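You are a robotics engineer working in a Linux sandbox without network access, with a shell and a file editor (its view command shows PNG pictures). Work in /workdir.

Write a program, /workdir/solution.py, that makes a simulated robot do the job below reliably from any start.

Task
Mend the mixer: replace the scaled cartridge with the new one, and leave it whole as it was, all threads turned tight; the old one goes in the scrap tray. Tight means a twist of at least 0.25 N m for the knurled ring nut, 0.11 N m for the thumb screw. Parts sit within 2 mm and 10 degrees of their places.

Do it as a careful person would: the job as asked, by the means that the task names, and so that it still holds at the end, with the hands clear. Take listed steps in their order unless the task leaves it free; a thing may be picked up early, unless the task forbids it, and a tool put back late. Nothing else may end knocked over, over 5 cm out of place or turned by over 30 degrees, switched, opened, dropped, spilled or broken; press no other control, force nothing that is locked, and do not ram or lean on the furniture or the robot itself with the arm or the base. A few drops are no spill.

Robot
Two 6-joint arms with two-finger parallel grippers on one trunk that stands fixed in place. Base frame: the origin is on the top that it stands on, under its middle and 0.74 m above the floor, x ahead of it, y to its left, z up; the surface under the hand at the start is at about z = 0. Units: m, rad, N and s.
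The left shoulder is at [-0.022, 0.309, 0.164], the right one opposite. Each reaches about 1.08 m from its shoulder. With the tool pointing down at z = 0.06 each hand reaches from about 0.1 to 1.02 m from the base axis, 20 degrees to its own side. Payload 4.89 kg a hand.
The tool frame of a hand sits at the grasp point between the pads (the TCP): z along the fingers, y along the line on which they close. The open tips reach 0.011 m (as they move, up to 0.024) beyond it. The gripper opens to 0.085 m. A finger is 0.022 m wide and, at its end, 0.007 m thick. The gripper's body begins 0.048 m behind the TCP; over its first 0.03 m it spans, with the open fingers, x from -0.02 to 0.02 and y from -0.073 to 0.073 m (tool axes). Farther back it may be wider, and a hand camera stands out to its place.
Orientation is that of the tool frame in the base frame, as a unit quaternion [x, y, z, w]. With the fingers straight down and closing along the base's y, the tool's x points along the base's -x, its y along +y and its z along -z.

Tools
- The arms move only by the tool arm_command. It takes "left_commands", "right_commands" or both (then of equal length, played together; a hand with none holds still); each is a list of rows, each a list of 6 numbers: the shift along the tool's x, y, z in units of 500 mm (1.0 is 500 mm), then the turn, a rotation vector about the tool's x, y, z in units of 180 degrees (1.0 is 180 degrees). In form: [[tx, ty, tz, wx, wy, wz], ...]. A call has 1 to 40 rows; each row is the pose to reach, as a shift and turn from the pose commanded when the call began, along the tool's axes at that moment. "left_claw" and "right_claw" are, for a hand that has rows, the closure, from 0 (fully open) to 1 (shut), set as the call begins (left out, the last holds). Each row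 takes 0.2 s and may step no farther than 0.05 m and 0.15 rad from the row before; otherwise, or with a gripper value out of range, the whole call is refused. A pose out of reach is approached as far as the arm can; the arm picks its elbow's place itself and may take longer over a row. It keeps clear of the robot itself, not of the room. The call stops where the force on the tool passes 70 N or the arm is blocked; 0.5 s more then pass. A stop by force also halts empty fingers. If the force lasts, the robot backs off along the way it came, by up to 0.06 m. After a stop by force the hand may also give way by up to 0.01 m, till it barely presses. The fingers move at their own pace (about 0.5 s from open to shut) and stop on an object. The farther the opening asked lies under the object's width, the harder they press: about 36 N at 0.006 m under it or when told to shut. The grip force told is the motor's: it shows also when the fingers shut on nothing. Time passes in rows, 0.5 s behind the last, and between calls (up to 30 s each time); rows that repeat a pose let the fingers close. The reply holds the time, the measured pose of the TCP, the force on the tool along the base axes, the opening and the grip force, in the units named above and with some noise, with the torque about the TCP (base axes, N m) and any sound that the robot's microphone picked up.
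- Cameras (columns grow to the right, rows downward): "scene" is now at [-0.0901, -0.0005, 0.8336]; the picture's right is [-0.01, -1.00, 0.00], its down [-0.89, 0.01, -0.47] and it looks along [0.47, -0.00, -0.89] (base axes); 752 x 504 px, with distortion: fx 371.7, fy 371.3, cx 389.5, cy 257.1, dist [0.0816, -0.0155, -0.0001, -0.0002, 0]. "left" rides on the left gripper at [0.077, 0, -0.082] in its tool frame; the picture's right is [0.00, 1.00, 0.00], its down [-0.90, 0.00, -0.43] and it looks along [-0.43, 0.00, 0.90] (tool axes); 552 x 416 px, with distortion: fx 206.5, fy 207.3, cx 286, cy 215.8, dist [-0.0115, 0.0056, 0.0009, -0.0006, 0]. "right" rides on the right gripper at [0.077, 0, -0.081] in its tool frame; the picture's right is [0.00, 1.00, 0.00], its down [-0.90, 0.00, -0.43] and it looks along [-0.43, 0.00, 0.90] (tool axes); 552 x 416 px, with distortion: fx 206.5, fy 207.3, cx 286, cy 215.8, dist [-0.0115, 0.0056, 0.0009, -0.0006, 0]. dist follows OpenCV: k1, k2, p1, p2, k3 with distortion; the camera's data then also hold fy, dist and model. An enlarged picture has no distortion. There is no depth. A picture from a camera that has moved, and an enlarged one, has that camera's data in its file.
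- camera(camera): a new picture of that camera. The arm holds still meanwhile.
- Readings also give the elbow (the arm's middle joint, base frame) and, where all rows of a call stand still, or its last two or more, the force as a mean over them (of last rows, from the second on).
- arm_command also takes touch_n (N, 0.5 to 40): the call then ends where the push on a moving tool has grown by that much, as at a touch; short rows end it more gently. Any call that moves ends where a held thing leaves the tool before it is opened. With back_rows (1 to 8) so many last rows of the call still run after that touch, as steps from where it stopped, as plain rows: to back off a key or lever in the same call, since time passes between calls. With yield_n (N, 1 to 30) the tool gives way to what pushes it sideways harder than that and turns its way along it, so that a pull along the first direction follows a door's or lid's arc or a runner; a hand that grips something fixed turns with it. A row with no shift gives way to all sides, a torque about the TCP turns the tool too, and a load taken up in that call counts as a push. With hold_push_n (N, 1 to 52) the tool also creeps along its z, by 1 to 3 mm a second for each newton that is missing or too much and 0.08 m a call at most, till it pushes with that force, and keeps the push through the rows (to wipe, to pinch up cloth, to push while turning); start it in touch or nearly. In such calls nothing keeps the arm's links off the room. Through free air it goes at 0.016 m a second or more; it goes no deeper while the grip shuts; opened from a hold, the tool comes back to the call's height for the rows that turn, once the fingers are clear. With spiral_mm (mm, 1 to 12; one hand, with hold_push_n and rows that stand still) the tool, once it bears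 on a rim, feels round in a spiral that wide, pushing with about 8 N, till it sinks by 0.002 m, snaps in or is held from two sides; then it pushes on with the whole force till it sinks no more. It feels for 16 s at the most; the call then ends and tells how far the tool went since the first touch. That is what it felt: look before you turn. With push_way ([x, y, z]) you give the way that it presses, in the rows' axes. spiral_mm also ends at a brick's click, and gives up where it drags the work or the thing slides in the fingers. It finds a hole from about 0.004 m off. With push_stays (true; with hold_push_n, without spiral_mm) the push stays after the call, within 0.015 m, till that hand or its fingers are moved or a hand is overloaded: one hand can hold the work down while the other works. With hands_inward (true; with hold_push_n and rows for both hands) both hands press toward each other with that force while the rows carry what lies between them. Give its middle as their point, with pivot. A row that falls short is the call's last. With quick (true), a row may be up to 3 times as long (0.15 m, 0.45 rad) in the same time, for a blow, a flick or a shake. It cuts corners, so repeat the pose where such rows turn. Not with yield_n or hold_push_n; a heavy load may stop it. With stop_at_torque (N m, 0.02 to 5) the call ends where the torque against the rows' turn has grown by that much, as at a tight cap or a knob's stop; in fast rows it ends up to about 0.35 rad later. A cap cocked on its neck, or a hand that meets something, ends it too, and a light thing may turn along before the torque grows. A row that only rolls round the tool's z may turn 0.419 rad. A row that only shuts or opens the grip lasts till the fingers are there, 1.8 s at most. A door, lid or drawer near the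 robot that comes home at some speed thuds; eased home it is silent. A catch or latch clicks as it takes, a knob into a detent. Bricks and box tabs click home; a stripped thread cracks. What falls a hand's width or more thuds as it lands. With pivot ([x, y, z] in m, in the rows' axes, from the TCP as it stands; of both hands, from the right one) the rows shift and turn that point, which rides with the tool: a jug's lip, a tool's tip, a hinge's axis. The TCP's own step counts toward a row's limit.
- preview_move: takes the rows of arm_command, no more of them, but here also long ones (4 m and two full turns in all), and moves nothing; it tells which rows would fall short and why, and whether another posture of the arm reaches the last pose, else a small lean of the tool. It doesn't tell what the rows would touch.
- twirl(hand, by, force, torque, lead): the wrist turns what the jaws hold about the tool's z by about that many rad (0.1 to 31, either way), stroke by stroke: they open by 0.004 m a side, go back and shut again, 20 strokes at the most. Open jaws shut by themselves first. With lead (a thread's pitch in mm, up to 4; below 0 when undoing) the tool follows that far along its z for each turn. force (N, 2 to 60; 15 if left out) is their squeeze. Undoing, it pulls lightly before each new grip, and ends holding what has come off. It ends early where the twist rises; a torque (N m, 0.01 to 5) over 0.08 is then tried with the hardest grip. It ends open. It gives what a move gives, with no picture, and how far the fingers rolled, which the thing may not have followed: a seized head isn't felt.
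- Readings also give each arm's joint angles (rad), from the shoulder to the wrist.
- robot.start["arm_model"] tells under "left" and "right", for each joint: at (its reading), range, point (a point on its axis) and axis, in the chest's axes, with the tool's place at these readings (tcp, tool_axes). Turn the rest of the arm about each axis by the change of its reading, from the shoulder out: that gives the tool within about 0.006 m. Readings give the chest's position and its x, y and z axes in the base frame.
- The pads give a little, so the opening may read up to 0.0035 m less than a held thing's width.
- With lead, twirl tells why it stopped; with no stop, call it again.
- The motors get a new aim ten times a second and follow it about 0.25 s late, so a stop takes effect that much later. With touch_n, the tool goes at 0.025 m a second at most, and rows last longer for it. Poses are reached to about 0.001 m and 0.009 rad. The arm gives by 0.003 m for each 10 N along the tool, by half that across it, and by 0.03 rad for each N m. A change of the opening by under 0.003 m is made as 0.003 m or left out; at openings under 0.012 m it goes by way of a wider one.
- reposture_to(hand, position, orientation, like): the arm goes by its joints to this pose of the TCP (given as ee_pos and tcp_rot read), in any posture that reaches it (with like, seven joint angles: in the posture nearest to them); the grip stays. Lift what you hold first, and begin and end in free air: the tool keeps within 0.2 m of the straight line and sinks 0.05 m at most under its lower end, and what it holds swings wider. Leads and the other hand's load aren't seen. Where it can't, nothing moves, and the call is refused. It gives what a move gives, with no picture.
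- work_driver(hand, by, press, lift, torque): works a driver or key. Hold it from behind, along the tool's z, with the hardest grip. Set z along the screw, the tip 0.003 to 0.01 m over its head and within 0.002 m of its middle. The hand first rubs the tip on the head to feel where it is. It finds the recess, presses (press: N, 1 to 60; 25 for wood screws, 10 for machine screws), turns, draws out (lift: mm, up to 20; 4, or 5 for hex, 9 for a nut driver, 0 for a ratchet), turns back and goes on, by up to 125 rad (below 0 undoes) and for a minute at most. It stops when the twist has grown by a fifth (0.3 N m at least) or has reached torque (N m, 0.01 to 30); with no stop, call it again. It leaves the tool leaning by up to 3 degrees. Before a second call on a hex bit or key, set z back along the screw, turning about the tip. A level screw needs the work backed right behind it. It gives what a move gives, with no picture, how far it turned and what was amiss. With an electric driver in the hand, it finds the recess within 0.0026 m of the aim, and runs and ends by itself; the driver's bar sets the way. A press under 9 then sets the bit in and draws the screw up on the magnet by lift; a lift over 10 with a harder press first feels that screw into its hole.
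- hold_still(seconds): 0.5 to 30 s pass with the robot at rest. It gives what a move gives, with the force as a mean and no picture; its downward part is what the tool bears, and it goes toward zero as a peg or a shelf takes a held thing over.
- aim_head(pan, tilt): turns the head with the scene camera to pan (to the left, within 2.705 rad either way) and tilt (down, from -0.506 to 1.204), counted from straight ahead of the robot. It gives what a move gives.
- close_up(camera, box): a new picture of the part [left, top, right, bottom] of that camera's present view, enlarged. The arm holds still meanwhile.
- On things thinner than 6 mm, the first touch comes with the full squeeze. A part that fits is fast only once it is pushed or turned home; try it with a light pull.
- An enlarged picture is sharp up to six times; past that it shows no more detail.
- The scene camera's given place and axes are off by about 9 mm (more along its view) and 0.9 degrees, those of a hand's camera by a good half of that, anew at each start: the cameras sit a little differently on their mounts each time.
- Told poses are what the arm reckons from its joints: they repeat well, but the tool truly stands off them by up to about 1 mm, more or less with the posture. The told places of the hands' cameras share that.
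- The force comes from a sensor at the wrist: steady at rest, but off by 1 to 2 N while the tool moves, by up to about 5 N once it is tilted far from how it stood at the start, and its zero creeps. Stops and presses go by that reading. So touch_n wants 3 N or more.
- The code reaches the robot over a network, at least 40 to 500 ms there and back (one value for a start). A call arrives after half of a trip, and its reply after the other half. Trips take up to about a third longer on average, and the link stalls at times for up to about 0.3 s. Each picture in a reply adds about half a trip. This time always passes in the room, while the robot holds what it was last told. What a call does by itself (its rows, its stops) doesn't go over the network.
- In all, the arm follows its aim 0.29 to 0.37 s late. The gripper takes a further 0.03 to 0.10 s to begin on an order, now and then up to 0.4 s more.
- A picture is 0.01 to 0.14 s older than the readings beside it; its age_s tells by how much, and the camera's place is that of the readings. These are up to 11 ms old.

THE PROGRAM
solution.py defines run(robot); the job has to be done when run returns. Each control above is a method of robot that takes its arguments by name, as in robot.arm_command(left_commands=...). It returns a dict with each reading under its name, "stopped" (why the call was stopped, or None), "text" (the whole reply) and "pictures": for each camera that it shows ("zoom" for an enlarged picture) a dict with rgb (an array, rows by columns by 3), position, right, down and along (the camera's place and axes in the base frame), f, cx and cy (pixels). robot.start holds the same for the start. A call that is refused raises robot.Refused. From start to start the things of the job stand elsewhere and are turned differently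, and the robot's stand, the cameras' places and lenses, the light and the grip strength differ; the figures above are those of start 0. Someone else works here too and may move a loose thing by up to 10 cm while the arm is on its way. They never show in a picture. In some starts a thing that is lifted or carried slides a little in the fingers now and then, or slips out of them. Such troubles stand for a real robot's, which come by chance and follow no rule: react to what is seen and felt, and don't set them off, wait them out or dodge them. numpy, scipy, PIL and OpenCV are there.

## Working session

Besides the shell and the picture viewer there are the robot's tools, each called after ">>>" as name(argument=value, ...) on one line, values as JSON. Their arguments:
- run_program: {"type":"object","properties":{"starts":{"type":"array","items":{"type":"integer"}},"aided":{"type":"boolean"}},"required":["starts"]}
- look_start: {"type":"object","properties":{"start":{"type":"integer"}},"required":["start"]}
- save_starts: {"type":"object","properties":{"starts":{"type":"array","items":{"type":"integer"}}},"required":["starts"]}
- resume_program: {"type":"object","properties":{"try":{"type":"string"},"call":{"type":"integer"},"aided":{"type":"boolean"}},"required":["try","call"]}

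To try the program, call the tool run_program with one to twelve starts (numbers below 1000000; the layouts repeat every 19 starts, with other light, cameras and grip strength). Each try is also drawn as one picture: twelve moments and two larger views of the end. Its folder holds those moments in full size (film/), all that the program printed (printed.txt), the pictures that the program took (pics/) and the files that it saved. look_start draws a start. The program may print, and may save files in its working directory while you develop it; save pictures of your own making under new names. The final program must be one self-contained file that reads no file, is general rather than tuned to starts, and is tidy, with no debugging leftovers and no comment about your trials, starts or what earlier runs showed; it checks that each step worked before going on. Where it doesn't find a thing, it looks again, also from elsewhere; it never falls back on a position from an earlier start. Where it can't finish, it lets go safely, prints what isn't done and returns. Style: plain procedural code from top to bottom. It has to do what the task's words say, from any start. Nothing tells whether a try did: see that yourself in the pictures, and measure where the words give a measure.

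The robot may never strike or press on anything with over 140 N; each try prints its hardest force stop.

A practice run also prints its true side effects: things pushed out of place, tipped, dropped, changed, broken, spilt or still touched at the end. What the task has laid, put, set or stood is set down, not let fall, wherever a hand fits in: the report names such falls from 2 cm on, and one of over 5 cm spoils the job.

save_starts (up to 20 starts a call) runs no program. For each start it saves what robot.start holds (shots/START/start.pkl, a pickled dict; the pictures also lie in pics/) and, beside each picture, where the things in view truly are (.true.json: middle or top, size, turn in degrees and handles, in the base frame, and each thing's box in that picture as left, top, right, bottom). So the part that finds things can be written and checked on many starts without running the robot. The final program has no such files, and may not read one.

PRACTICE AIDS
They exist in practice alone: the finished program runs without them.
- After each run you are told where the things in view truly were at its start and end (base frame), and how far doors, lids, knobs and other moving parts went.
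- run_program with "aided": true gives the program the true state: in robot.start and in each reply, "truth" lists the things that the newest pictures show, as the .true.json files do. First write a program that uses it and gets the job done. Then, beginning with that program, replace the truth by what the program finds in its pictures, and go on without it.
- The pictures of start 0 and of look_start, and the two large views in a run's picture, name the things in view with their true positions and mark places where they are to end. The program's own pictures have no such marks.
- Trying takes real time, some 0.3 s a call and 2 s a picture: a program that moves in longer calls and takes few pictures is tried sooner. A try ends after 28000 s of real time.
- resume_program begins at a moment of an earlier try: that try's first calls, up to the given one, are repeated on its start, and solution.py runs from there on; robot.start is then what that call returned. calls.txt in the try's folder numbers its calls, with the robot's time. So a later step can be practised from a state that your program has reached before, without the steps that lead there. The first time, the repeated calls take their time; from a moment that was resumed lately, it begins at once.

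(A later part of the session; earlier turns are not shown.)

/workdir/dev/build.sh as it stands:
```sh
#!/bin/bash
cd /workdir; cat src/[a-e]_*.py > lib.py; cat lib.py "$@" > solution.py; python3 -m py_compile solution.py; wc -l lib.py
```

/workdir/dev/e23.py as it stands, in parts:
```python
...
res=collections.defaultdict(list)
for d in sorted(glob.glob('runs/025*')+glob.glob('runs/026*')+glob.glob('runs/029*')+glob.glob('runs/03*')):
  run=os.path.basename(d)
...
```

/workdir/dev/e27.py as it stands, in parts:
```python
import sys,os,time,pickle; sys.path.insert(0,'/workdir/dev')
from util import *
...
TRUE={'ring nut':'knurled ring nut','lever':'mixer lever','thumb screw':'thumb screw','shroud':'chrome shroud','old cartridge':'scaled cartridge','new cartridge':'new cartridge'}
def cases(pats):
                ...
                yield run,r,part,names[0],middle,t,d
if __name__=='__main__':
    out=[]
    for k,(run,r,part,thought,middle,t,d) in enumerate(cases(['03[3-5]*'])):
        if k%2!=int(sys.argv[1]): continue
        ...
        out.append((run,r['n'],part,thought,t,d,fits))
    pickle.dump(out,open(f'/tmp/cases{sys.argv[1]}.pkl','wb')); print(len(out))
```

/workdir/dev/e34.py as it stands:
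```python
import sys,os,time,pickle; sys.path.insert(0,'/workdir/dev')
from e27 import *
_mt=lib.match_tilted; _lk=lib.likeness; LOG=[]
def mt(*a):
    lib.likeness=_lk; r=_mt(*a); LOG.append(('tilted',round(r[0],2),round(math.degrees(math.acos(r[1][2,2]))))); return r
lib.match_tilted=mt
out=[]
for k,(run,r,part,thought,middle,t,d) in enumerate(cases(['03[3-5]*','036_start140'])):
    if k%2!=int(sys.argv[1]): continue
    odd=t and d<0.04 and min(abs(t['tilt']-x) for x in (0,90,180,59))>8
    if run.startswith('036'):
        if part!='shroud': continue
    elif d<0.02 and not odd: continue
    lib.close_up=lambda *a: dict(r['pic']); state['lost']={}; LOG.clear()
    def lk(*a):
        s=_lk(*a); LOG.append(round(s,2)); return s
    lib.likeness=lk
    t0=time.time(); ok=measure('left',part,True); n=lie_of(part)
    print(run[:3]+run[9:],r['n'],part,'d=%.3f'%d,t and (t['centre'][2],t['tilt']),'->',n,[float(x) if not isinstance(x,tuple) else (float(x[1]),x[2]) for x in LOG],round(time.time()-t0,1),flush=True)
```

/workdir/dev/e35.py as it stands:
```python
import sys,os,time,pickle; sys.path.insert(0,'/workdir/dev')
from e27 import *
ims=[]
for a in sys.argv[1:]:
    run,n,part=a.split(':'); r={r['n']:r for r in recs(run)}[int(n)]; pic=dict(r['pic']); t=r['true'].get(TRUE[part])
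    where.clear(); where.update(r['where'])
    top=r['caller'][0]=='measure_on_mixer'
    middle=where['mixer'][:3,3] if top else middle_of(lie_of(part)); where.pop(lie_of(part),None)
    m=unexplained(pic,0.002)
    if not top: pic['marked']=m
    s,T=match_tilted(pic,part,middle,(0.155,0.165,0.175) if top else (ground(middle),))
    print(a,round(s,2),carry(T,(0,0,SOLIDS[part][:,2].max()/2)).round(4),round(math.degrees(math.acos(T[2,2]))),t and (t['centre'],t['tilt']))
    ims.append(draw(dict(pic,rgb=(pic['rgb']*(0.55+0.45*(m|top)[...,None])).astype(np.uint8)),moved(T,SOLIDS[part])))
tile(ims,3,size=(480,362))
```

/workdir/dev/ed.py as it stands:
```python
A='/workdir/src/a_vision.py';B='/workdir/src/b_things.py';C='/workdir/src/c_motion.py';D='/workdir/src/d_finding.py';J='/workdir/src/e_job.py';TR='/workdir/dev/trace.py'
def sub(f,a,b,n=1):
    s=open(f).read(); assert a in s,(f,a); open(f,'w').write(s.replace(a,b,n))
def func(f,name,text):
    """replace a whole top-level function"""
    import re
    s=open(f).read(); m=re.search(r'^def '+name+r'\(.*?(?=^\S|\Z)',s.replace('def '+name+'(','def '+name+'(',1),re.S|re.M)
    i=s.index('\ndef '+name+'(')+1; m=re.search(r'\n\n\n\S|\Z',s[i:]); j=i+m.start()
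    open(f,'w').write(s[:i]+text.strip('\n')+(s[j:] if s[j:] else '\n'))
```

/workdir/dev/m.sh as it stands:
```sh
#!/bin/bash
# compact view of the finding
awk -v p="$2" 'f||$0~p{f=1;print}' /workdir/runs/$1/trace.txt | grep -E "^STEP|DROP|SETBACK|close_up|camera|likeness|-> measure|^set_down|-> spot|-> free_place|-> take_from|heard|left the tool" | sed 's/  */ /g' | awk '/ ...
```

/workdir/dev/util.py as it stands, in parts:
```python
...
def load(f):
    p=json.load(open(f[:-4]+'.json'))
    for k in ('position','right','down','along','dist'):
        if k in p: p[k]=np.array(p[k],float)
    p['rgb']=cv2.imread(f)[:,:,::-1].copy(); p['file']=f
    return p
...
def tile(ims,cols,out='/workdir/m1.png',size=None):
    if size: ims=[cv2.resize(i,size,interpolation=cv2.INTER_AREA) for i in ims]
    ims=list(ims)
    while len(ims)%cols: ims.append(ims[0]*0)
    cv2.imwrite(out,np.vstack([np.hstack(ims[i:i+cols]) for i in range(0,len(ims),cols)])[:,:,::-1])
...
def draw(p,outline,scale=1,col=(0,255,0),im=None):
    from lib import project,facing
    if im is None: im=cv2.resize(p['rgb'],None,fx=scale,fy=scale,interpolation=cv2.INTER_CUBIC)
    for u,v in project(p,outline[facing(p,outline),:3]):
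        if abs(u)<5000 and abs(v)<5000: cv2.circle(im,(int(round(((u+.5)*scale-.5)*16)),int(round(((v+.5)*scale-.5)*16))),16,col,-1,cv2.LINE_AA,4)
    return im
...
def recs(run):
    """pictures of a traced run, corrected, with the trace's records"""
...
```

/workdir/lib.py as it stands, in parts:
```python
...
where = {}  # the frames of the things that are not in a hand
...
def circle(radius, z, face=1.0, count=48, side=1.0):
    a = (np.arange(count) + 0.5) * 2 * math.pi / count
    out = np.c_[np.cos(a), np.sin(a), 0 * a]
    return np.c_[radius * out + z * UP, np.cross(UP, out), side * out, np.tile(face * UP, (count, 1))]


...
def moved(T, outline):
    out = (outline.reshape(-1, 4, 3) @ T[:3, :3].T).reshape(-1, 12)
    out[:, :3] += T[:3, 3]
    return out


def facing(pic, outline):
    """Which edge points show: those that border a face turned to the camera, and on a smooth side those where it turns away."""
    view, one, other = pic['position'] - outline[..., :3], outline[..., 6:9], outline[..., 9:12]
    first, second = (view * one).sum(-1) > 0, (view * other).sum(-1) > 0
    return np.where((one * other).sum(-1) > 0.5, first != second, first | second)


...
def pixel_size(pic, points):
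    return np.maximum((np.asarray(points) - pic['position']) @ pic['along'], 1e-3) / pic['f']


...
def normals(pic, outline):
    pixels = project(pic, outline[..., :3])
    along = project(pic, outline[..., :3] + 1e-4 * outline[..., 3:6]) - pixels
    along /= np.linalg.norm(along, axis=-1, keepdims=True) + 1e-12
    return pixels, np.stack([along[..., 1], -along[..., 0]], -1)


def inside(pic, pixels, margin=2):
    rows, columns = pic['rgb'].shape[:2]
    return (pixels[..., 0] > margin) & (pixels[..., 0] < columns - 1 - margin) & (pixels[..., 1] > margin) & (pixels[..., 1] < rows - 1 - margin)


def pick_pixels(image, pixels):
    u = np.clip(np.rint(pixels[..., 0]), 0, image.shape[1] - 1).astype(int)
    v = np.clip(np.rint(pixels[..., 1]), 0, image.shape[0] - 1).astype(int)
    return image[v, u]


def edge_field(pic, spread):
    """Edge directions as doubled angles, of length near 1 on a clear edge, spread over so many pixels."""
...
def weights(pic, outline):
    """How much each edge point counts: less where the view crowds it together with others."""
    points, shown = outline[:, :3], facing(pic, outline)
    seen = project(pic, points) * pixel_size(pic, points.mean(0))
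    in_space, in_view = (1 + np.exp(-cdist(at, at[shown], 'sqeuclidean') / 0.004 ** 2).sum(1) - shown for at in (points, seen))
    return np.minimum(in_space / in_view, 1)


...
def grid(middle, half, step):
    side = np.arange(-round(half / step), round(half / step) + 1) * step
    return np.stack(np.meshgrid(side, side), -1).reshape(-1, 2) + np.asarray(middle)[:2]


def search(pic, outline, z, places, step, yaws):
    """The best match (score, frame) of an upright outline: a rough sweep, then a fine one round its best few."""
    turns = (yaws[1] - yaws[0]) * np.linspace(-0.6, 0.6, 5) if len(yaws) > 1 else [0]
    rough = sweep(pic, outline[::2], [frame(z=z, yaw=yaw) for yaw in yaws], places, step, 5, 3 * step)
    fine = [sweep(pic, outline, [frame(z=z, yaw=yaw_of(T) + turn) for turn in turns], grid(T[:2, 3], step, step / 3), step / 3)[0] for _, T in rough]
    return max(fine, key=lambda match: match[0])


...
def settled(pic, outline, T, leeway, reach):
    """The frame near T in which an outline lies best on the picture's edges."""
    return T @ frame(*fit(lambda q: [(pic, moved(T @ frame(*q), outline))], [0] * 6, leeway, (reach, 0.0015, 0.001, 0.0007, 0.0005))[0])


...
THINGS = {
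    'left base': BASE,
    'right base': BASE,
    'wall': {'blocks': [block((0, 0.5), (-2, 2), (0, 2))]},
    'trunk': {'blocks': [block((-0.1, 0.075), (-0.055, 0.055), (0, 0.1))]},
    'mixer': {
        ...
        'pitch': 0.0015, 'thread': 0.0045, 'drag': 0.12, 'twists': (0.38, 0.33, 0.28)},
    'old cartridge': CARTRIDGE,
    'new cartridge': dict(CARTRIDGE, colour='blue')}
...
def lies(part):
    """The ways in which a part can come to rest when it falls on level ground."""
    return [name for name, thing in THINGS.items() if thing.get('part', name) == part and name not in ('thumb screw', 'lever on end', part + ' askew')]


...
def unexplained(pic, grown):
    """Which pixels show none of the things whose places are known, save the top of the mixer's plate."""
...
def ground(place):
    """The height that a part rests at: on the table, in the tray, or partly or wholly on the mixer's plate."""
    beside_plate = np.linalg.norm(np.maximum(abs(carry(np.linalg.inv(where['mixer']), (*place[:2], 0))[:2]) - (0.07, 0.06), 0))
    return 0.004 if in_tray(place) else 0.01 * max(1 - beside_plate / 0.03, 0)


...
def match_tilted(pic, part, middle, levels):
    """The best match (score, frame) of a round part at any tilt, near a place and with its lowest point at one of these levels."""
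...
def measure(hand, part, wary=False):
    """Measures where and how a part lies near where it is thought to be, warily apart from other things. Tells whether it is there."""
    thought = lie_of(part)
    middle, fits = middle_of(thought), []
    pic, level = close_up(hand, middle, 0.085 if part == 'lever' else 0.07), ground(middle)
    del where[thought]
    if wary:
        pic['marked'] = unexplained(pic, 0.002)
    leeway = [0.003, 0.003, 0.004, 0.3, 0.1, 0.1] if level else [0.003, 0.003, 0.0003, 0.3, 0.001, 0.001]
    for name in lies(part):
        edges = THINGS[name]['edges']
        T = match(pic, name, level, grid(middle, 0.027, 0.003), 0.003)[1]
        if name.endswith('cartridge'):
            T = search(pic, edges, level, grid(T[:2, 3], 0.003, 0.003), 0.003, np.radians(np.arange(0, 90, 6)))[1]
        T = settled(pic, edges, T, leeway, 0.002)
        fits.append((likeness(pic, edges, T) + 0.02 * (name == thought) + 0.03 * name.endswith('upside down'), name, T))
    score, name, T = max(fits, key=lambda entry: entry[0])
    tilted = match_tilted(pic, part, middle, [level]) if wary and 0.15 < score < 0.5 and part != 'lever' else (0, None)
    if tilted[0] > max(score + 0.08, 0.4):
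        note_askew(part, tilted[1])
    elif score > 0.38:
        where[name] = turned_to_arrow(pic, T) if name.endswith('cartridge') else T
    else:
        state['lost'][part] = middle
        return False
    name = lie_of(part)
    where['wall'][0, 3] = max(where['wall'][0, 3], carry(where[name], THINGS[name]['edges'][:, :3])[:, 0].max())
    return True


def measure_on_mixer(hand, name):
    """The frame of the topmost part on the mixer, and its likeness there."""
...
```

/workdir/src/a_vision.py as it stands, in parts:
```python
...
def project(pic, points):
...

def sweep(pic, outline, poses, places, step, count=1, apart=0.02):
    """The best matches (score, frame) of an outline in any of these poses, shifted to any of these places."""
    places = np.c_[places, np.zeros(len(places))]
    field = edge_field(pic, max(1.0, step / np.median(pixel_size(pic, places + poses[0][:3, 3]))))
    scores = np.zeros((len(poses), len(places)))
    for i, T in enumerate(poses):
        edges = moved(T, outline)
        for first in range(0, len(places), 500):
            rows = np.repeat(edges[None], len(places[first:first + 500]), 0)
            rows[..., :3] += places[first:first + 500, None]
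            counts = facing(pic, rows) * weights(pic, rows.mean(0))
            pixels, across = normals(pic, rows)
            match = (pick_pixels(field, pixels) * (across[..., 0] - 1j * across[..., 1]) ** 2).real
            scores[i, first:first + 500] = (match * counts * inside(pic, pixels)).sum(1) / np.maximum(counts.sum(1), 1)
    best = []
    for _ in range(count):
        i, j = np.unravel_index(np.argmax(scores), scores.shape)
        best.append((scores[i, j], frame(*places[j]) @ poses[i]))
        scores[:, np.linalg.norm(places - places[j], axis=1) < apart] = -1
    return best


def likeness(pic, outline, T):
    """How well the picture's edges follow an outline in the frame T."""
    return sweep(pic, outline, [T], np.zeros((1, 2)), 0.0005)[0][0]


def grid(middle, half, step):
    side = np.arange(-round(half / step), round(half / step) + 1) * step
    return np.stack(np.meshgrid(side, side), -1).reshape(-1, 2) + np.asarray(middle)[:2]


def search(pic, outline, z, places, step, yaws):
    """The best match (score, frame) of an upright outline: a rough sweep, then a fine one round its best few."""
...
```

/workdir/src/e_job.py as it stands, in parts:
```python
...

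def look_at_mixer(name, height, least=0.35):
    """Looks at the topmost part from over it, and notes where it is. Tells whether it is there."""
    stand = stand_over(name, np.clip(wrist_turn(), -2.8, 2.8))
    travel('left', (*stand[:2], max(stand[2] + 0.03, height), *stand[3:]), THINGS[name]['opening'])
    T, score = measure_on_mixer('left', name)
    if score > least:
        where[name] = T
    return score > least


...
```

View /workdir/m1.png

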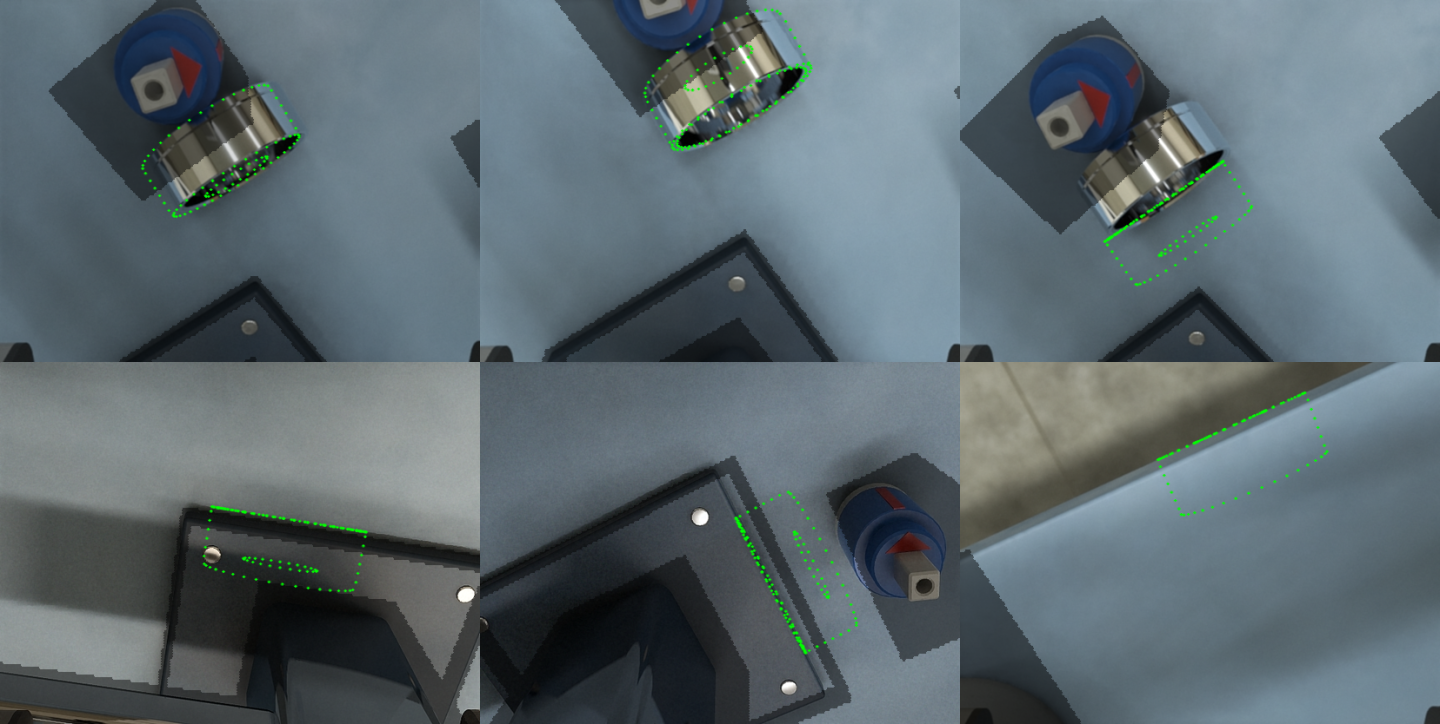

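```bash
cd /workdir && cat > dev/e36.py <<'E'
import sys,os,time,pickle; sys.path.insert(0,'/workdir/dev')
from e27 import *
def scores(pic, outline, T):
    edges = moved(T, outline)
    pixels, across = normals(pic, edges)
    counts = facing(pic, edges) * weights(pic, edges)
    match = (pick_pixels(edge_field(pic, max(1,0.0005/pixel_size(pic,T[:3,3]))), pixels) * (across[:, 0] - 1j * across[:, 1]) ** 2).real * inside(pic, pixels)
    mk = pick_pixels(pic['marked'], pixels) if 'marked' in pic else 1
    out=[]
    for floor in (1,0.4):
        c=counts*(floor+(1-floor)*mk)
        out.append(c@match/c.sum())
        for p in (2,4):
            sh = c * (circle(1, 0, count=15)[:, :2] @ across.T) ** p
            out.append((sh @ match / sh.sum(1)).min())
    return np.array(out)
if __name__=='__main__':
  out=[]
  for k,(run,r,part,thought,middle,t,d) in enumerate(cases(['03[3-5]*','036_start140'])):
    if k%2!=int(sys.argv[1]): continue
    if run.startswith('036') and part!='shroud': continue
    pic=dict(r['pic']); level=ground(middle); del where[thought]
    leeway = [0.003, 0.003, 0.004, 0.3, 0.1, 0.1] if level else [0.003, 0.003, 0.0003, 0.3, 0.001, 0.001]
    pic['marked']=unexplained(pic,0.002)
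    fits=[]
    for name in lies(part):
        edges = THINGS[name]['edges']
        T = match(pic, name, level, grid(middle, 0.027, 0.003), 0.003)[1]
        if name.endswith('cartridge'):
            T = search(pic, edges, level, grid(T[:2, 3], 0.003, 0.003), 0.003, np.radians(np.arange(0, 90, 6)))[1]
        T = settled(pic,edges,T,leeway,0.002)
        fits.append((name,T,scores(pic,edges,T)))
    tilt=[]
    if part!='lever' and (max(f[2][0] for f in fits)<0.5):
        lib.likeness=lambda *a:(tilt.append((a[2],scores(*a))),0)[1]
        match_tilted(pic,part,middle,[level])
    out.append((run,r['n'],part,thought,t,d,fits,tilt))
  pickle.dump(out,open(f'/tmp/cases{sys.argv[1]}.pkl','wb')); print(len(out))
E
cat > dev/e37.py <<'E'
import pickle,numpy as np,sys,math
sys.path.insert(0,'/workdir')
from lib import THINGS,carry,yaw_of,near
def rightlie(name,t):
    k=t['tilt']; w=name.replace(THINGS[name].get('part',name),'').strip()
    return {'':k<12,'upside down':k>168,'on its screw':k>168,'on edge':80<k<100,'lying':(80<k<100) if 'cart' in name else 50<k<70,'on its left':80<k<100,'on its right':80<k<100}[w]
C=pickle.load(open('/tmp/cases0.pkl','rb'))+pickle.load(open('/tmp/cases1.pkl','rb'))
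for v in range(6):
    pos=[];neg=[];mar=[];tn=[];tp=[]
    for run,n,part,thought,t,d,fits,tilt in C:
        s=[(x[2][v],x[0]) for x in fits]
        if d>0.06:
            neg.append((round(max(s)[0],2),run[-3:],n,max(s)[1]))
            if tilt: tn.append((round(max(x[1][v] for x in tilt),2),run[-3:],n))
        elif tilt: tp.append((round(max(x[1][v] for x in tilt),2),round(max(s)[0],2),run[-3:],n))
        if d<0.02 and not (part=='lever' and t['centre'][2]>0.05):
            good=[x for x in s if rightlie(x[1],t)]; bad=[x for x in s if not rightlie(x[1],t)]
            if good:
                pos.append((round(max(good)[0],2),run[-3:],n,max(good)[1]))
                if bad: mar.append((round(max(good)[0]-max(bad)[0],2),run[-3:],n,max(good)[1],max(bad)[1]))
    print('variant',v,len(pos),len(neg)); 
    fm=lambda L:'; '.join(' '.join(map(str,x)) for x in L)
    print(' pos',fm(sorted(pos)[:6])); print(' neg',fm(sorted(neg)[::-1][:5])); print(' mar',fm(sorted(mar)[:4])); print(' tneg',fm(sorted(tn)[::-1][:5])); print(' tpos',fm(tp))
E
export OMP_NUM_THREADS=1 OPENBLAS_NUM_THREADS=1; (python3 dev/e36.py 0 > /tmp/o1 &  python3 dev/e36.py 1 > /tmp/o2; wait); cat /tmp/o1 /tmp/o2; python3 dev/e37.py
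```

```text
134
131
variant 0 201 41
 pos 0.44 109 96 shroud on edge; 0.44 117 121 old cartridge; 0.46 113 121 old cartridge; 0.47 116 122 old cartridge; 0.47 121 129 old cartridge; 0.48 132 140 old cartridge
 neg 0.36 109 215 lever on its left; 0.29 128 161 shroud on edge; 0.26 128 140 shroud on edge; 0.24 140 273 shroud on edge; 0.24 140 270 shroud on edge
 mar 0.03 132 278 lever upside down lever; 0.07 133 309 lever upside down lever; 0.08 110 277 shroud upside down shroud; 0.08 132 68 lever upside down lever
 tneg 0.5 140 273; 0.5 140 267; 0.48 140 270; 0.38 128 161; 0.35 125 105
 tpos 0.59 0.46 113 121; 0.51 0.47 116 122; 0.28 0.32 125 84; 0.46 0.44 109 96; 0.63 0.44 117 121; 0.71 0.47 121 129; 0.3 0.24 125 81; 0.22 0.19 125 87; 0.44 0.49 127 157; 0.68 0.48 132 140
variant 1 201 41
 pos 0.34 109 96 shroud on edge; 0.36 116 122 old cartridge; 0.41 134 163 new cartridge lying; 0.42 110 104 shroud on edge; 0.42 117 121 old cartridge; 0.42 133 309 lever upside down
 neg 0.26 128 161 shroud on edge; 0.24 109 215 lever upside down; 0.18 109 219 lever on its left; 0.11 140 130 shroud on edge; 0.09 115 141 ring nut on edge
 mar -0.08 132 68 lever upside down lever; -0.02 133 309 lever upside down lever; -0.01 132 278 lever upside down lever; 0.05 132 237 lever upside down lever
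 tneg 0.35 128 161; 0.11 140 127; 0.09 140 261; 0.09 128 143; 0.09 125 108
 tpos 0.49 0.43 113 121; 0.44 0.36 116 122; 0.27 0.15 125 84; 0.34 0.34 109 96; 0.63 0.42 117 121; 0.7 0.43 121 129; 0.23 0.19 125 81; 0.15 0.13 125 87; 0.38 0.45 127 157; 0.68 0.45 132 140
variant 2 201 41
 pos 0.32 116 122 old cartridge; 0.34 109 96 shroud on edge; 0.4 113 121 old cartridge; 0.4 117 121 old cartridge; 0.4 121 129 old cartridge; 0.4 134 163 new cartridge lying
 neg 0.25 128 161 shroud on edge; 0.23 109 215 lever upside down; 0.16 109 219 lever on its left; 0.1 140 130 shroud on edge; 0.09 115 141 ring nut on edge
 mar -0.06 132 68 lever upside down lever; -0.01 133 309 lever upside down lever; 0.01 132 278 lever upside down lever; 0.03 133 241 shroud upside down shroud
 tneg 0.34 128 161; 0.1 140 127; 0.09 140 261; 0.09 128 143; 0.08 125 108
 tpos 0.46 0.4 113 121; 0.42 0.32 116 122; 0.26 0.1 125 84; 0.34 0.34 109 96; 0.62 0.4 117 121; 0.68 0.4 121 129; 0.22 0.18 125 81; 0.13 0.13 125 87; 0.38 0.45 127 157; 0.66 0.42 132 140
variant 3 201 41
 pos 0.44 109 96 shroud on edge; 0.54 132 282 lever upside down; 0.54 133 340 lever upside down; 0.54 134 188 new cartridge lying; 0.56 133 324 lever upside down; 0.57 110 101 shroud on edge
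 neg 0.36 109 215 lever on its left; 0.33 128 161 shroud on edge; 0.31 140 273 shroud on edge; 0.31 128 140 shroud on edge; 0.29 140 270 shroud on edge
 mar 0.03 132 278 lever upside down lever; 0.08 110 277 shroud upside down shroud; 0.08 132 68 lever upside down lever; 0.08 133 241 shroud upside down shroud
 tneg 0.52 140 273; 0.52 140 267; 0.49 140 270; 0.42 128 161; 0.35 125 105
 tpos 0.62 0.58 113 121; 0.65 0.62 116 122; 0.32 0.32 125 84; 0.46 0.44 109 96; 0.68 0.57 117 121; 0.76 0.6 121 129; 0.37 0.35 125 81; 0.23 0.24 125 87; 0.55 0.59 127 157; 0.73 0.62 132 140
variant 4 201 41
 pos 0.34 109 96 shroud on edge; 0.41 134 163 new cartridge lying; 0.42 110 104 shroud on edge; 0.43 132 237 lever upside down; 0.44 134 167 new cartridge lying; 0.46 126 144 new cartridge lying
 neg 0.31 128 161 shroud on edge; 0.24 109 215 lever upside down; 0.18 109 219 lever on its left; 0.11 140 130 shroud on edge; 0.09 115 141 ring nut on edge
 mar -0.08 132 68 lever upside down lever; -0.01 132 278 lever upside down lever; 0.05 132 237 lever upside down lever; 0.05 133 241 shroud upside down shroud
 tneg 0.42 128 161; 0.13 140 127; 0.12 140 124; 0.12 128 143; 0.12 125 108
 tpos 0.54 0.55 113 121; 0.6 0.52 116 122; 0.31 0.15 125 84; 0.34 0.34 109 96; 0.67 0.55 117 121; 0.76 0.56 121 129; 0.31 0.31 125 81; 0.2 0.18 125 87; 0.45 0.52 127 157; 0.72 0.59 132 140
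variant 5 201 41
 pos 0.34 109 96 shroud on edge; 0.4 134 163 new cartridge lying; 0.41 110 104 shroud on edge; 0.41 132 237 lever upside down; 0.42 134 167 new cartridge lying; 0.44 133 271 shroud on edge
 neg 0.28 128 161 shroud on edge; 0.23 109 215 lever upside down; 0.16 109 219 lever on its left; 0.1 140 130 shroud on edge; 0.09 115 141 ring nut on edge
 mar -0.06 132 68 lever upside down lever; 0.01 132 278 lever upside down lever; 0.03 133 241 shroud upside down shroud; 0.07 133 336 lever upside down lever
 tneg 0.4 128 161; 0.13 140 127; 0.11 140 124; 0.11 128 143; 0.11 125 108
 tpos 0.51 0.52 113 121; 0.58 0.48 116 122; 0.31 0.12 125 84; 0.34 0.34 109 96; 0.67 0.54 117 121; 0.76 0.53 121 129; 0.29 0.28 125 81; 0.17 0.18 125 87; 0.45 0.52 127 157; 0.71 0.56 132 140
```

```bash
cd /workdir && cat > /tmp/ed5.py <<'E'
import sys; sys.path.insert(0,'/workdir/dev')
from ed import *
sub(A,'''def sweep(''','''def agreement(pic, field, outline):
    """How well each edge point agrees with the edge directions of a picture, and the way across it."""
    pixels, across = normals(pic, outline)
    return (pick_pixels(field, pixels) * (across[..., 0] - 1j * across[..., 1]) ** 2).real * inside(pic, pixels), across


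def sweep(''')
sub(A,'''            pixels, across = normals(pic, rows)
            match = (pick_pixels(field, pixels) * (across[..., 0] - 1j * across[..., 1]) ** 2).real
            scores[i, first:first + 500] = (match * counts * inside(pic, pixels)).sum(1) / np.maximum(counts.sum(1), 1)
''','''            scores[i, first:first + 500] = (agreement(pic, field, rows)[0] * counts).sum(1) / np.maximum(counts.sum(1), 1)
''')
func(A,'likeness','''
def likeness(pic, outline, T):
    """How well the picture's edges follow an outline in the frame T. Edges that all run one way count for little."""
    edges = moved(T, outline)
    agrees, across = agreement(pic, edge_field(pic, max(1.0, 0.0005 / pixel_size(pic, T[:3, 3]))), edges)
    counts = facing(pic, edges) * weights(pic, edges) + 1e-6
    if 'marked' in pic:
        counts *= 0.4 + 0.6 * pick_pixels(pic['marked'], project(pic, edges[:, :3]))
    ways = counts * (circle(1, 0, count=15)[:, :2] @ across.T) ** 2
    return min(counts @ agrees / counts.sum(), 1.6 * (ways @ agrees / ways.sum(1)).min())
''')
sub(D,'''if wary and 0.15 < score < 0.5 and part''','''if wary and 0.1 < score < 0.5 and part''')
sub(D,'''    if tilted[0] > max(score + 0.08, 0.4):''','''    if tilted[0] > (score + 0.08 if score > 0.38 else 0.3):''')
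E
python3 /tmp/ed5.py; dev/build.sh; export OMP_NUM_THREADS=1 OPENBLAS_NUM_THREADS=1; (python3 dev/e34.py 0 > /tmp/o1 &  python3 dev/e34.py 1 > /tmp/o2; wait); sort /tmp/o1 /tmp/o2 | cut -c1-150 | grep -v "\[0.0[0-9]*, 0.[01][0-9]*, 0.0[0-9]*\]"; python3 dev/e23.py
```

```text
1523 lib.py
033109 181 lever d=0.054 (0.066, 90) -> None [0.18, 0.14, 0.2, 0.19, 0.16] 3.2
033109 184 lever d=0.024 (0.066, 90) -> None [0.2, 0.16, 0.19, 0.33, 0.04] 2.9
033109 187 lever d=0.030 (0.026, 168) -> None [0.02, 0.29, 0.27, 0.12, 0.16] 3.2
033109 190 lever d=0.050 (0.026, 168) -> None [0.34, 0.22, 0.2, 0.32, 0.03] 3.6
033109 193 lever d=0.033 (0.026, 168) -> lever [0.39, 0.31, 0.28, 0.25, 0.35] 3.2
033109 196 lever d=0.025 (0.026, 168) -> lever [0.48, 0.37, 0.41, 0.07, -0.02] 2.7
033109 201 lever d=0.033 (0.026, 168) -> lever on its screw [0.39, 0.26, 0.42, 0.09, 0.18] 3.2
033109 204 lever d=0.033 (0.026, 168) -> lever on its right [0.37, 0.33, 0.21, 0.38, 0.53] 2.3
033109 207 lever d=0.033 (0.026, 168) -> lever on its screw [0.21, 0.16, 0.44, -0.09, 0.26] 3.2
033109 215 lever d=0.713 (0.026, 168) -> None [0.12, 0.25, 0.19, 0.35, 0.11] 2.4
033109 219 lever d=0.739 (0.026, 168) -> None [0.18, 0.14, 0.12, 0.19, 0.11] 3.0
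033109 226 lever d=0.008 (0.026, 168) -> lever upside down [0.55, 0.64, 0.55, 0.17, 0.14] 2.6
033109 229 lever d=0.025 (0.026, 168) -> None [0.3, 0.23, 0.24, 0.24, 0.27] 3.8
034115 141 ring nut d=0.102 (0.006, 0) -> None [0.0, 0.14, 0.02, (0.03, 120)] 5.8
035125 105 shroud d=0.198 (0.03, 114) -> None [0.05, -0.0, 0.07] 1.7
035125 108 shroud d=0.228 (0.03, 114) -> None [0.03, -0.05, 0.07, (0.14, 49)] 9.1
035125 81 shroud d=0.014 (0.03, 114) -> shroud askew [0.17, 0.35, 0.15, (0.37, 67)] 8.0
035125 84 shroud d=0.037 (0.03, 114) -> shroud askew [0.15, 0.25, 0.06, (0.32, 113)] 10.4
035125 87 shroud d=0.019 (0.03, 114) -> None [0.24, 0.06, 0.14, (0.23, 119)] 8.2
035125 93 shroud d=0.370 (0.03, 114) -> None [0.01, -0.03, 0.01] 1.9
035125 96 shroud d=0.355 (0.03, 114) -> None [0.01, -0.0, 0.01] 1.7
035125 99 shroud d=0.340 (0.03, 114) -> None [-0.0, -0.02, -0.01] 1.9
035128 112 shroud d=1.000 (0.162, 0) -> None [0.0, -0.02, 0.02] 1.9
035128 115 shroud d=1.000 (0.162, 0) -> None [-0.0, -0.05, 0.03] 1.8
035128 131 shroud d=1.000 (0.162, 0) -> None [-0.0, -0.01, 0.01] 1.8
035128 140 shroud d=1.000 (0.162, 0) -> None [0.1, -0.03, 0.01, (0.12, 124)] 7.2
035128 143 shroud d=1.000 (0.162, 0) -> None [0.09, 0.1, 0.01, (0.15, 106)] 7.2
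035128 155 shroud d=1.000 (0.162, 0) -> None [0.01, -0.03, -0.01] 1.4
035128 161 shroud d=1.000 (0.162, 0) -> shroud askew [0.14, 0.33, 0.12, (0.42, 96)] 11.1
036140 111 shroud d=1.000 None -> None [-0.02, 0.05, 0.02] 2.2
036140 117 shroud d=1.000 None -> None [0.05, 0.0, 0.08, (0.07, 176)] 8.6
036140 124 shroud d=1.000 None -> None [0.11, -0.01, 0.09, (0.16, 47)] 6.1
036140 130 shroud d=1.000 None -> None [0.05, 0.17, 0.02, (0.08, 77)] 6.3
036140 136 shroud d=1.000 None -> None [0.03, 0.06, 0.07, (0.07, 62)] 5.8
036140 237 shroud d=1.000 None -> None [0.05, 0.02, -0.01] 1.6
036140 261 shroud d=1.000 None -> None [0.05, 0.02, 0.09, (0.14, 101)] 5.9
036140 267 shroud d=1.000 None -> None [0.13, 0.08, 0.13, (0.14, 134)] 6.3
036140 270 shroud d=1.000 None -> None [0.05, 0.08, 0.09, (0.15, 44)] 5.8
036140 309 shroud d=1.000 None -> None [0.02, -0.02, 0.02] 1.2
036140 315 shroud d=1.000 None -> None [0.02, 0.03, 0.07, (0.04, 5)] 5.9
036140 337 shroud d=1.000 None -> None [0.04, 0.07, 0.07, (0.09, 46)] 5.6
('lever', False) 56 0.77 0.91 036137 212 | 0.71 0.77 036145 257 | 0.69 0.85 036135 211 | 0.69 0.79 036138 208 | 0.68 0.78 036141 214 |
('lever', True) 30 0.61 0.62 0253 201 | 0.62 0.76 035133 380 | 0.64 0.73 035124 253 | 0.64 0.77 030102 283 | 0.64 0.8 034122 220 |
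('new cartridge', False) 18 0.64 0.79 036140 200 | 0.64 0.73 036135 139 | 0.63 0.73 036143 154 | 0.61 0.73 036138 138 | 0.6 0.74 036137 142 |
('new cartridge', True) 35 0.41 0.63 0290 135 | 0.55 0.71 0269 138 | 0.58 0.71 0266 138 | 0.58 0.76 035132 164 | 0.59 0.66 034114 138 |
('ring nut', False) 67 0.64 0.83 036145 218 | 0.62 0.83 036141 178 | 0.62 0.75 036139 197 | 0.61 0.8 036136 177 | 0.6 0.84 036144 173 |
('ring nut', True) 59 0.11 0.36 035129 169 | 0.11 0.38 035129 167 | 0.13 0.37 035128 206 | 0.13 0.42 035129 242 | 0.14 0.36 035129 207 |
('shroud', False) 79 0.67 0.89 036145 242 | 0.66 0.91 036143 210 | 0.66 0.89 036144 193 | 0.65 0.89 036146 192 | 0.65 0.87 036138 193 |
('shroud', True) 39 0.07 0.3 035128 104 | 0.14 0.41 035128 206 | 0.16 0.39 035128 242 | 0.21 0.4 035128 240 | 0.23 0.39 035128 202 |
('thumb screw', False) 37 0.74 0.95 036142 225 | 0.73 0.91 036143 225 | 0.71 0.95 036135 211 | 0.71 0.94 036142 250 | 0.7 0.95 036135 213 |
('thumb screw', True) 76 0.06 0.27 035129 67 | 0.52 0.89 034117 240 | 0.54 0.68 02916 206 | 0.54 0.78 035126 338 | 0.55 0.74 034113 286 |
```

```bash
cd /workdir && wc -l lib.py solution.py && sed -i "s/glob.glob('runs\/03\*')/[x for x in glob.glob('runs\/03[0-5]*') if 'start128' not in x]/" dev/e23.py && OMP_NUM_THREADS=1 python3 dev/e23.py
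```

```text
  1523 lib.py
  1523 solution.py
  3046 total
('lever', False) 33 0.06 0.15 034118 202 | 0.05 0.15 034113 245 | 0.04 0.1 035134 289 | 0.03 0.12 035131 197 | 0.03 0.1 034114 193 |
('lever', True) 30 0.61 0.62 0253 201 | 0.62 0.76 035133 380 | 0.64 0.73 035124 253 | 0.64 0.77 030102 283 | 0.64 0.8 034122 220 |
('new cartridge', False) 6 0.17 0.59 035126 139 | 0.17 0.52 035134 157 | 0.15 0.52 030104 133 | 0.13 0.52 030104 142 | 0.11 0.54 0251 155 |
('new cartridge', True) 35 0.41 0.63 0290 135 | 0.55 0.71 0269 138 | 0.58 0.71 0266 138 | 0.58 0.76 035132 164 | 0.59 0.66 034114 138 |
('ring nut', False) 43 0.3 0.52 0267 148 | 0.29 0.52 035133 169 | 0.29 0.52 034111 153 | 0.29 0.5 0266 138 | 0.29 0.44 030102 168 |
('ring nut', True) 54 0.11 0.36 035129 169 | 0.11 0.38 035129 167 | 0.13 0.42 035129 242 | 0.14 0.36 035129 207 | 0.16 0.4 035129 203 |
('shroud', False) 56 0.49 0.67 035134 102 | 0.45 0.62 035130 107 | 0.43 0.65 035127 118 | 0.39 0.58 035132 108 | 0.35 0.5 030102 182 |
('shroud', True) 33 0.51 0.84 0262 391 | 0.53 0.76 0267 278 | 0.58 0.83 0253 184 | 0.58 0.84 030102 238 | 0.61 0.87 0292 197 |
('thumb screw', False) 4 0.15 0.38 035133 380 | 0.04 0.37 035132 322 | 0.03 0.44 035133 382 | -0.04 0.38 035132 324 |
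('thumb screw', True) 76 0.06 0.27 035129 67 | 0.52 0.89 034117 240 | 0.54 0.68 02916 206 | 0.54 0.78 035126 338 | 0.55 0.74 034113 286 |
```

```bash
cd /workdir && sed -n '/^def match_tilted/,/^def measure_on_mixer/p' src/d_finding.py; dev/m.sh 035_start129 'DROP ring nut' 40
```

```text
def match_tilted(pic, part, middle, levels):
    """The best match (score, frame) of a round part at any tilt, near a place and with its lowest point at one of these levels."""
    edges, fits = SOLIDS[part], []
    for pitch in np.radians(np.arange(0, 181, 15)):
        T = frame(pitch=-pitch) @ frame(z=-edges[:, 2].max() / 2)
        low, yaws = carry(T, edges[:, :3])[:, 2].min(), np.linspace(0, 2 * math.pi, 1 + int(32 * math.sin(pitch)), endpoint=False)
        T = sweep(pic, edges[::2], [frame(z=level - low, yaw=yaw) @ T for level in levels for yaw in yaws], grid(middle, 0.027, 0.003), 0.003)[0][1]
        for reach in (0.004, 0.002):
            T = settled(pic, edges, T, [0.003, 0.003, 0.003, 0.001, 0.15, 0.15], reach)
        fits.append((likeness(pic, edges, T), T))
    return max(fits, key=lambda entry: entry[0])


def measure(hand, part, wary=False):
    """Measures where and how a part lies near where it is thought to be, warily apart from other things. Tells whether it is there."""
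    thought = lie_of(part)
    middle, fits = middle_of(thought), []
    pic, level = close_up(hand, middle, 0.085 if part == 'lever' else 0.07), ground(middle)
    del where[thought]
    if wary:
        pic['marked'] = unexplained(pic, 0.002)
    leeway = [0.003, 0.003, 0.004, 0.3, 0.1, 0.1] if level else [0.003, 0.003, 0.0003, 0.3, 0.001, 0.001]
    for name in lies(part):
        edges = THINGS[name]['edges']
        T = match(pic, name, level, grid(middle, 0.027, 0.003), 0.003)[1]
        if name.endswith('cartridge'):
            T = search(pic, edges, level, grid(T[:2, 3], 0.003, 0.003), 0.003, np.radians(np.arange(0, 90, 6)))[1]
        T = settled(pic, edges, T, leeway, 0.002)
        fits.append((likeness(pic, edges, T) + 0.02 * (name == thought) + 0.03 * name.endswith('upside down'), name, T))
    score, name, T = max(fits, key=lambda entry: entry[0])
    tilted = match_tilted(pic, part, middle, [level]) if wary and 0.1 < score < 0.5 and part != 'lever' else (0, None)
    if tilted[0] > (score + 0.08 if score > 0.38 else 0.3):
        note_askew(part, tilted[1])
    elif score > 0.38:
        where[name] = turned_to_arrow(pic, T) if name.endswith('cartridge') else T
    else:
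        state['lost'][part] = middle
        return False
    name = lie_of(part)
    where['wall'][0, 3] = max(where['wall'][0, 3], carry(where[name], THINGS[name]['edges'][:, :3])[:, 0].max())
    return True


def measure_on_mixer(hand, name):

DROP ring nut <[ 289.4 -119.3 225.4] yaw 75.3 tilt 0.5> [('set_down', 'left')]
 SETBACK in set_down the ring nut slipped out of the fingers
 #131  knurled ring nut:[ 293 -125 183]y46t49 L0.2081  _on_mixer (<[ 296. -129.8 163. ] yaw 90.2 tilt 0.1>, 0.2081) 
 #134 camera scene knurled ring nut:[ 293 -125 183]y46t49  -> spot False 
 #137 camera left knurled ring nut:[ 293 -125 183]y46t49  -> spot False 
 #140 camera left knurled ring nut:[ 293 -125 183]y46t49  -> spot False 
 #143 camera left knurled ring nut:[ 293 -125 183]y46t49  -> spot False 
 #146 camera left knurled ring nut:[ 293 -125 183]y46t49  -> spot False 
 #150 camera left knurled ring nut:[ 293 -125 183]y46t49  -> spot False 
 #154 camera left knurled ring nut:[ 293 -125 183]y46t49  -> spot False 
 #158 camera left knurled ring nut:[ 293 -125 183]y46t49  -> spot False 
 #161 camera left knurled ring nut:[ 293 -125 183]y46t49  -> spot False 
 #164 camera left knurled ring nut:[ 293 -125 183]y46t49  -> spot False 
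 #167  knurled ring nut:[ 293 -125 183]y46t49 L0.1457  _on_mixer (<[ 296.1 -129.8 161. ] yaw 90.2 tilt 0.1>, 0.1457) 
 #169  knurled ring nut:[ 293 -125 183]y46t49 L0.1138  _on_mixer (<[ 296. -129.8 163.4] yaw 90.2 tilt 0.0>, 0.1138) 
 #171 camera scene knurled ring nut:[ 293 -125 183]y46t49  -> spot False 
 #174 camera left knurled ring nut:[ 293 -125 183]y46t49  -> spot False 
 #177 camera left knurled ring nut:[ 293 -125 183]y46t49  -> spot False 
 #180 camera left knurled ring nut:[ 293 -125 183]y46t49  -> spot False 
 #183 camera left knurled ring nut:[ 293 -125 183]y46t49  -> spot False 
 #187 camera left knurled ring nut:[ 293 -125 183]y46t49  -> spot False 
 #191 camera left knurled ring nut:[ 293 -125 183]y46t49  -> spot False 
 #195 camera left knurled ring nut:[ 293 -125 183]y46t49  -> spot False 
 #198 camera left knurled ring nut:[ 293 -125 183]y46t49  -> spot False 
 #201 camera left knurled ring nut:[ 293 -125 183]y46t49  -> spot False 
 #203  knurled ring nut:[ 293 -125 183]y46t49 L0.1595  _on_mixer (<[ 296. -129.8 160.9] yaw 90.2 tilt 0.1>, 0.1595) 
 #207  knurled ring nut:[ 293 -125 183]y46t49 L0.1279  _on_mixer (<[ 296. -129.7 161.7] yaw 90.2 tilt 0.1>, 0.1279) 
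 #210 camera scene knurled ring nut:[ 293 -125 183]y46t49  -> spot False 
 #213 camera left knurled ring nut:[ 293 -125 183]y46t49  -> spot False 
 #216 camera left knurled ring nut:[ 293 -125 183]y46t49  -> spot False 
 #219 camera left knurled ring nut:[ 293 -125 183]y46t49  -> spot False 
 #222 camera left knurled ring nut:[ 293 -125 183]y46t49  -> spot False 
 #226 camera left knurled ring nut:[ 293 -125 183]y46t49  -> spot False 
 #230 camera left knurled ring nut:[ 293 -125 183]y46t49  -> spot False 
 #234 camera left knurled ring nut:[ 293 -125 183]y46t49  -> spot False 
 #237 camera left knurled ring nut:[ 293 -125 183]y46t49  -> spot False 
 #240 camera left knurled ring nut:[ 293 -125 183]y46t49  -> spot False 
 #242  knurled ring nut:[ 293 -125 183]y46t49 L0.1555  _on_mixer (<[ 296. -129.7 161. ] yaw 90.2 tilt 0.1>, 0.1555) 
STEP get the hands clear
```

```bash
cd /workdir && cat > dev/e38.py <<'E'
import sys; sys.path.insert(0,'/workdir/dev')
from e27 import *
ims=[]
for a in sys.argv[1:]:
    run,n,part=a.split(':'); r={r['n']:r for r in recs(run)}[int(n)]; pic=dict(r['pic']); t=r['true'].get(TRUE[part])
    where.clear(); where.update(r['where']); lib.close_up=lambda *a: pic
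    T,s=measure_on_mixer('left',part); print(a,round(s,2),T[:3,3].round(4),t and (t['centre'],t['tilt']),r['caller'],pic['position'].round(3))
    ims.append(draw(pic,moved(T,THINGS[part]['edges'])))
tile(ims,3,size=(480,362))
E
python3 dev/e38.py 035_start134:102:shroud 035_start130:107:shroud 035_start127:118:shroud 026_start2:391:shroud 026_start7:278:shroud 026_start7:148:'ring nut'
```

```text
035_start134:102:shroud 0.49 [ 0.2947 -0.1801  0.1489] ([0.16, 0.099, 0.011], 0) ('measure_on_mixer', 'left', 'ring nut') [ 0.312 -0.252  0.352]
035_start130:107:shroud 0.45 [ 0.2448 -0.1299  0.1486] ([0.42, 0.14, 0.011], 0) ('measure_on_mixer', 'left', 'ring nut') [ 0.261 -0.205  0.357]
035_start127:118:shroud 0.43 [ 0.2446 -0.0803  0.1482] ([0.421, 0.26, 0.011], 0) ('measure_on_mixer', 'left', 'ring nut') [ 0.271 -0.157  0.367]
026_start2:391:shroud 0.51 [ 0.1442 -0.0304  0.1519] ([0.145, -0.03, 0.161], 0) ('measure_on_mixer', 'left', 'shroud') [0.111 0.032 0.301]
026_start7:278:shroud 0.53 [0.2944 0.0195 0.1519] ([0.295, 0.02, 0.161], 0) ('measure_on_mixer', 'left', 'shroud') [0.237 0.071 0.316]
026_start7:148:ring nut 0.3 [0.2945 0.0201 0.1619] ([0.461, 0.202, 0.007], 0) ('measure_on_mixer', 'left', 'new cartridge') [ 0.293 -0.058  0.316]
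```

View /workdir/m1.png

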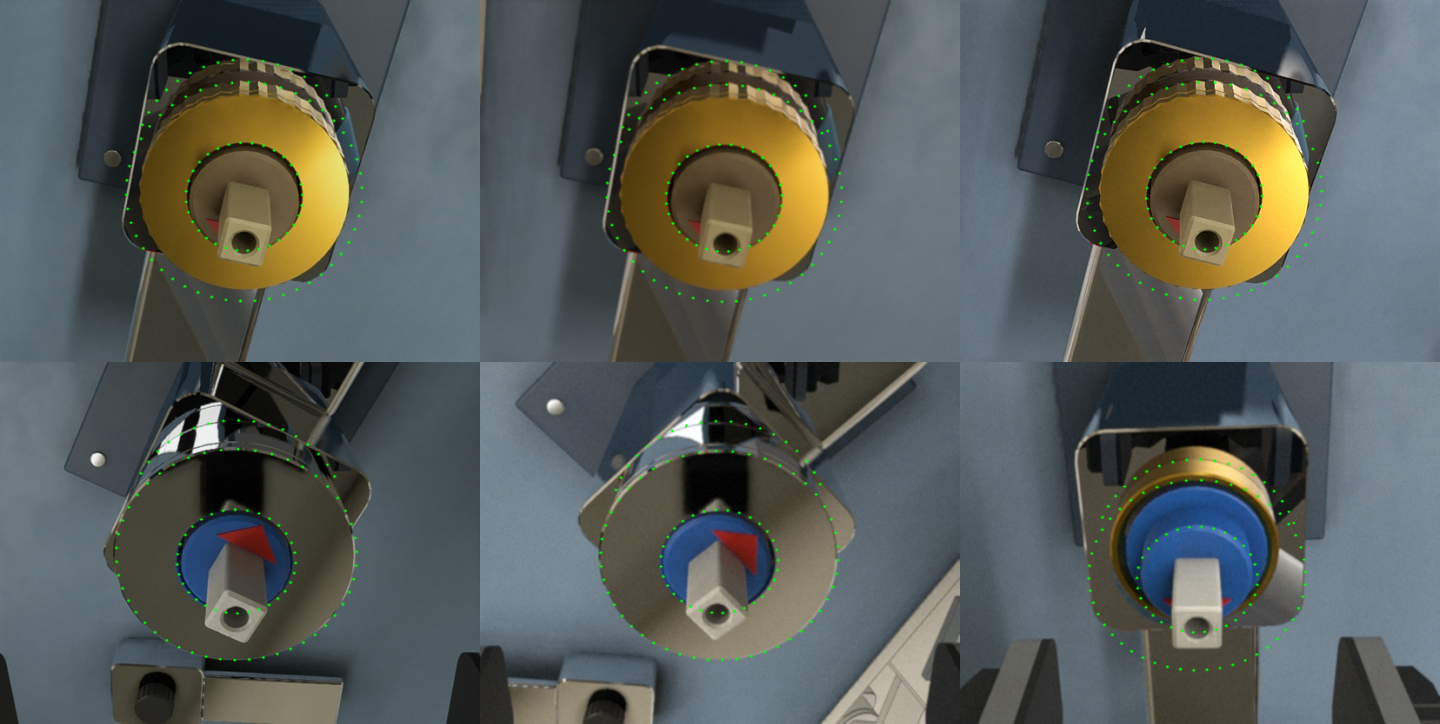

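```bash
cd /workdir && sed -i 's/def look_at_mixer(name, height, least=0.35)/def look_at_mixer(name, height, least=0.38)/' src/e_job.py && dev/build.sh && OMP_NUM_THREADS=1 python3 dev/e35.py 035_start129:131:'ring nut' 035_start129:167:'ring nut' 035_start129:203:'ring nut' 026_start7:148:'ring nut' 030_start102:182:shroud 030_start102:168:'ring nut'
```

```text
1523 lib.py
035_start129:131:ring nut 0.63 [ 0.2936 -0.1232  0.1797] 49 ([0.293, -0.125, 0.183], 49)
035_start129:167:ring nut 0.72 [ 0.2921 -0.1246  0.1803] 49 ([0.293, -0.125, 0.183], 49)
035_start129:203:ring nut 0.66 [ 0.2912 -0.1243  0.1784] 49 ([0.293, -0.125, 0.183], 49)
026_start7:148:ring nut 0.35 [0.2933 0.006  0.1858] 13 ([0.461, 0.202, 0.007], 0)
030_start102:182:shroud 0.38 [0.2982 0.0193 0.1633] 6 ([0.14, -0.16, 0.011], 0)
030_start102:168:ring nut 0.37 [0.2956 0.005  0.1827] 2 ([0.461, 0.22, 0.007], 0)
```

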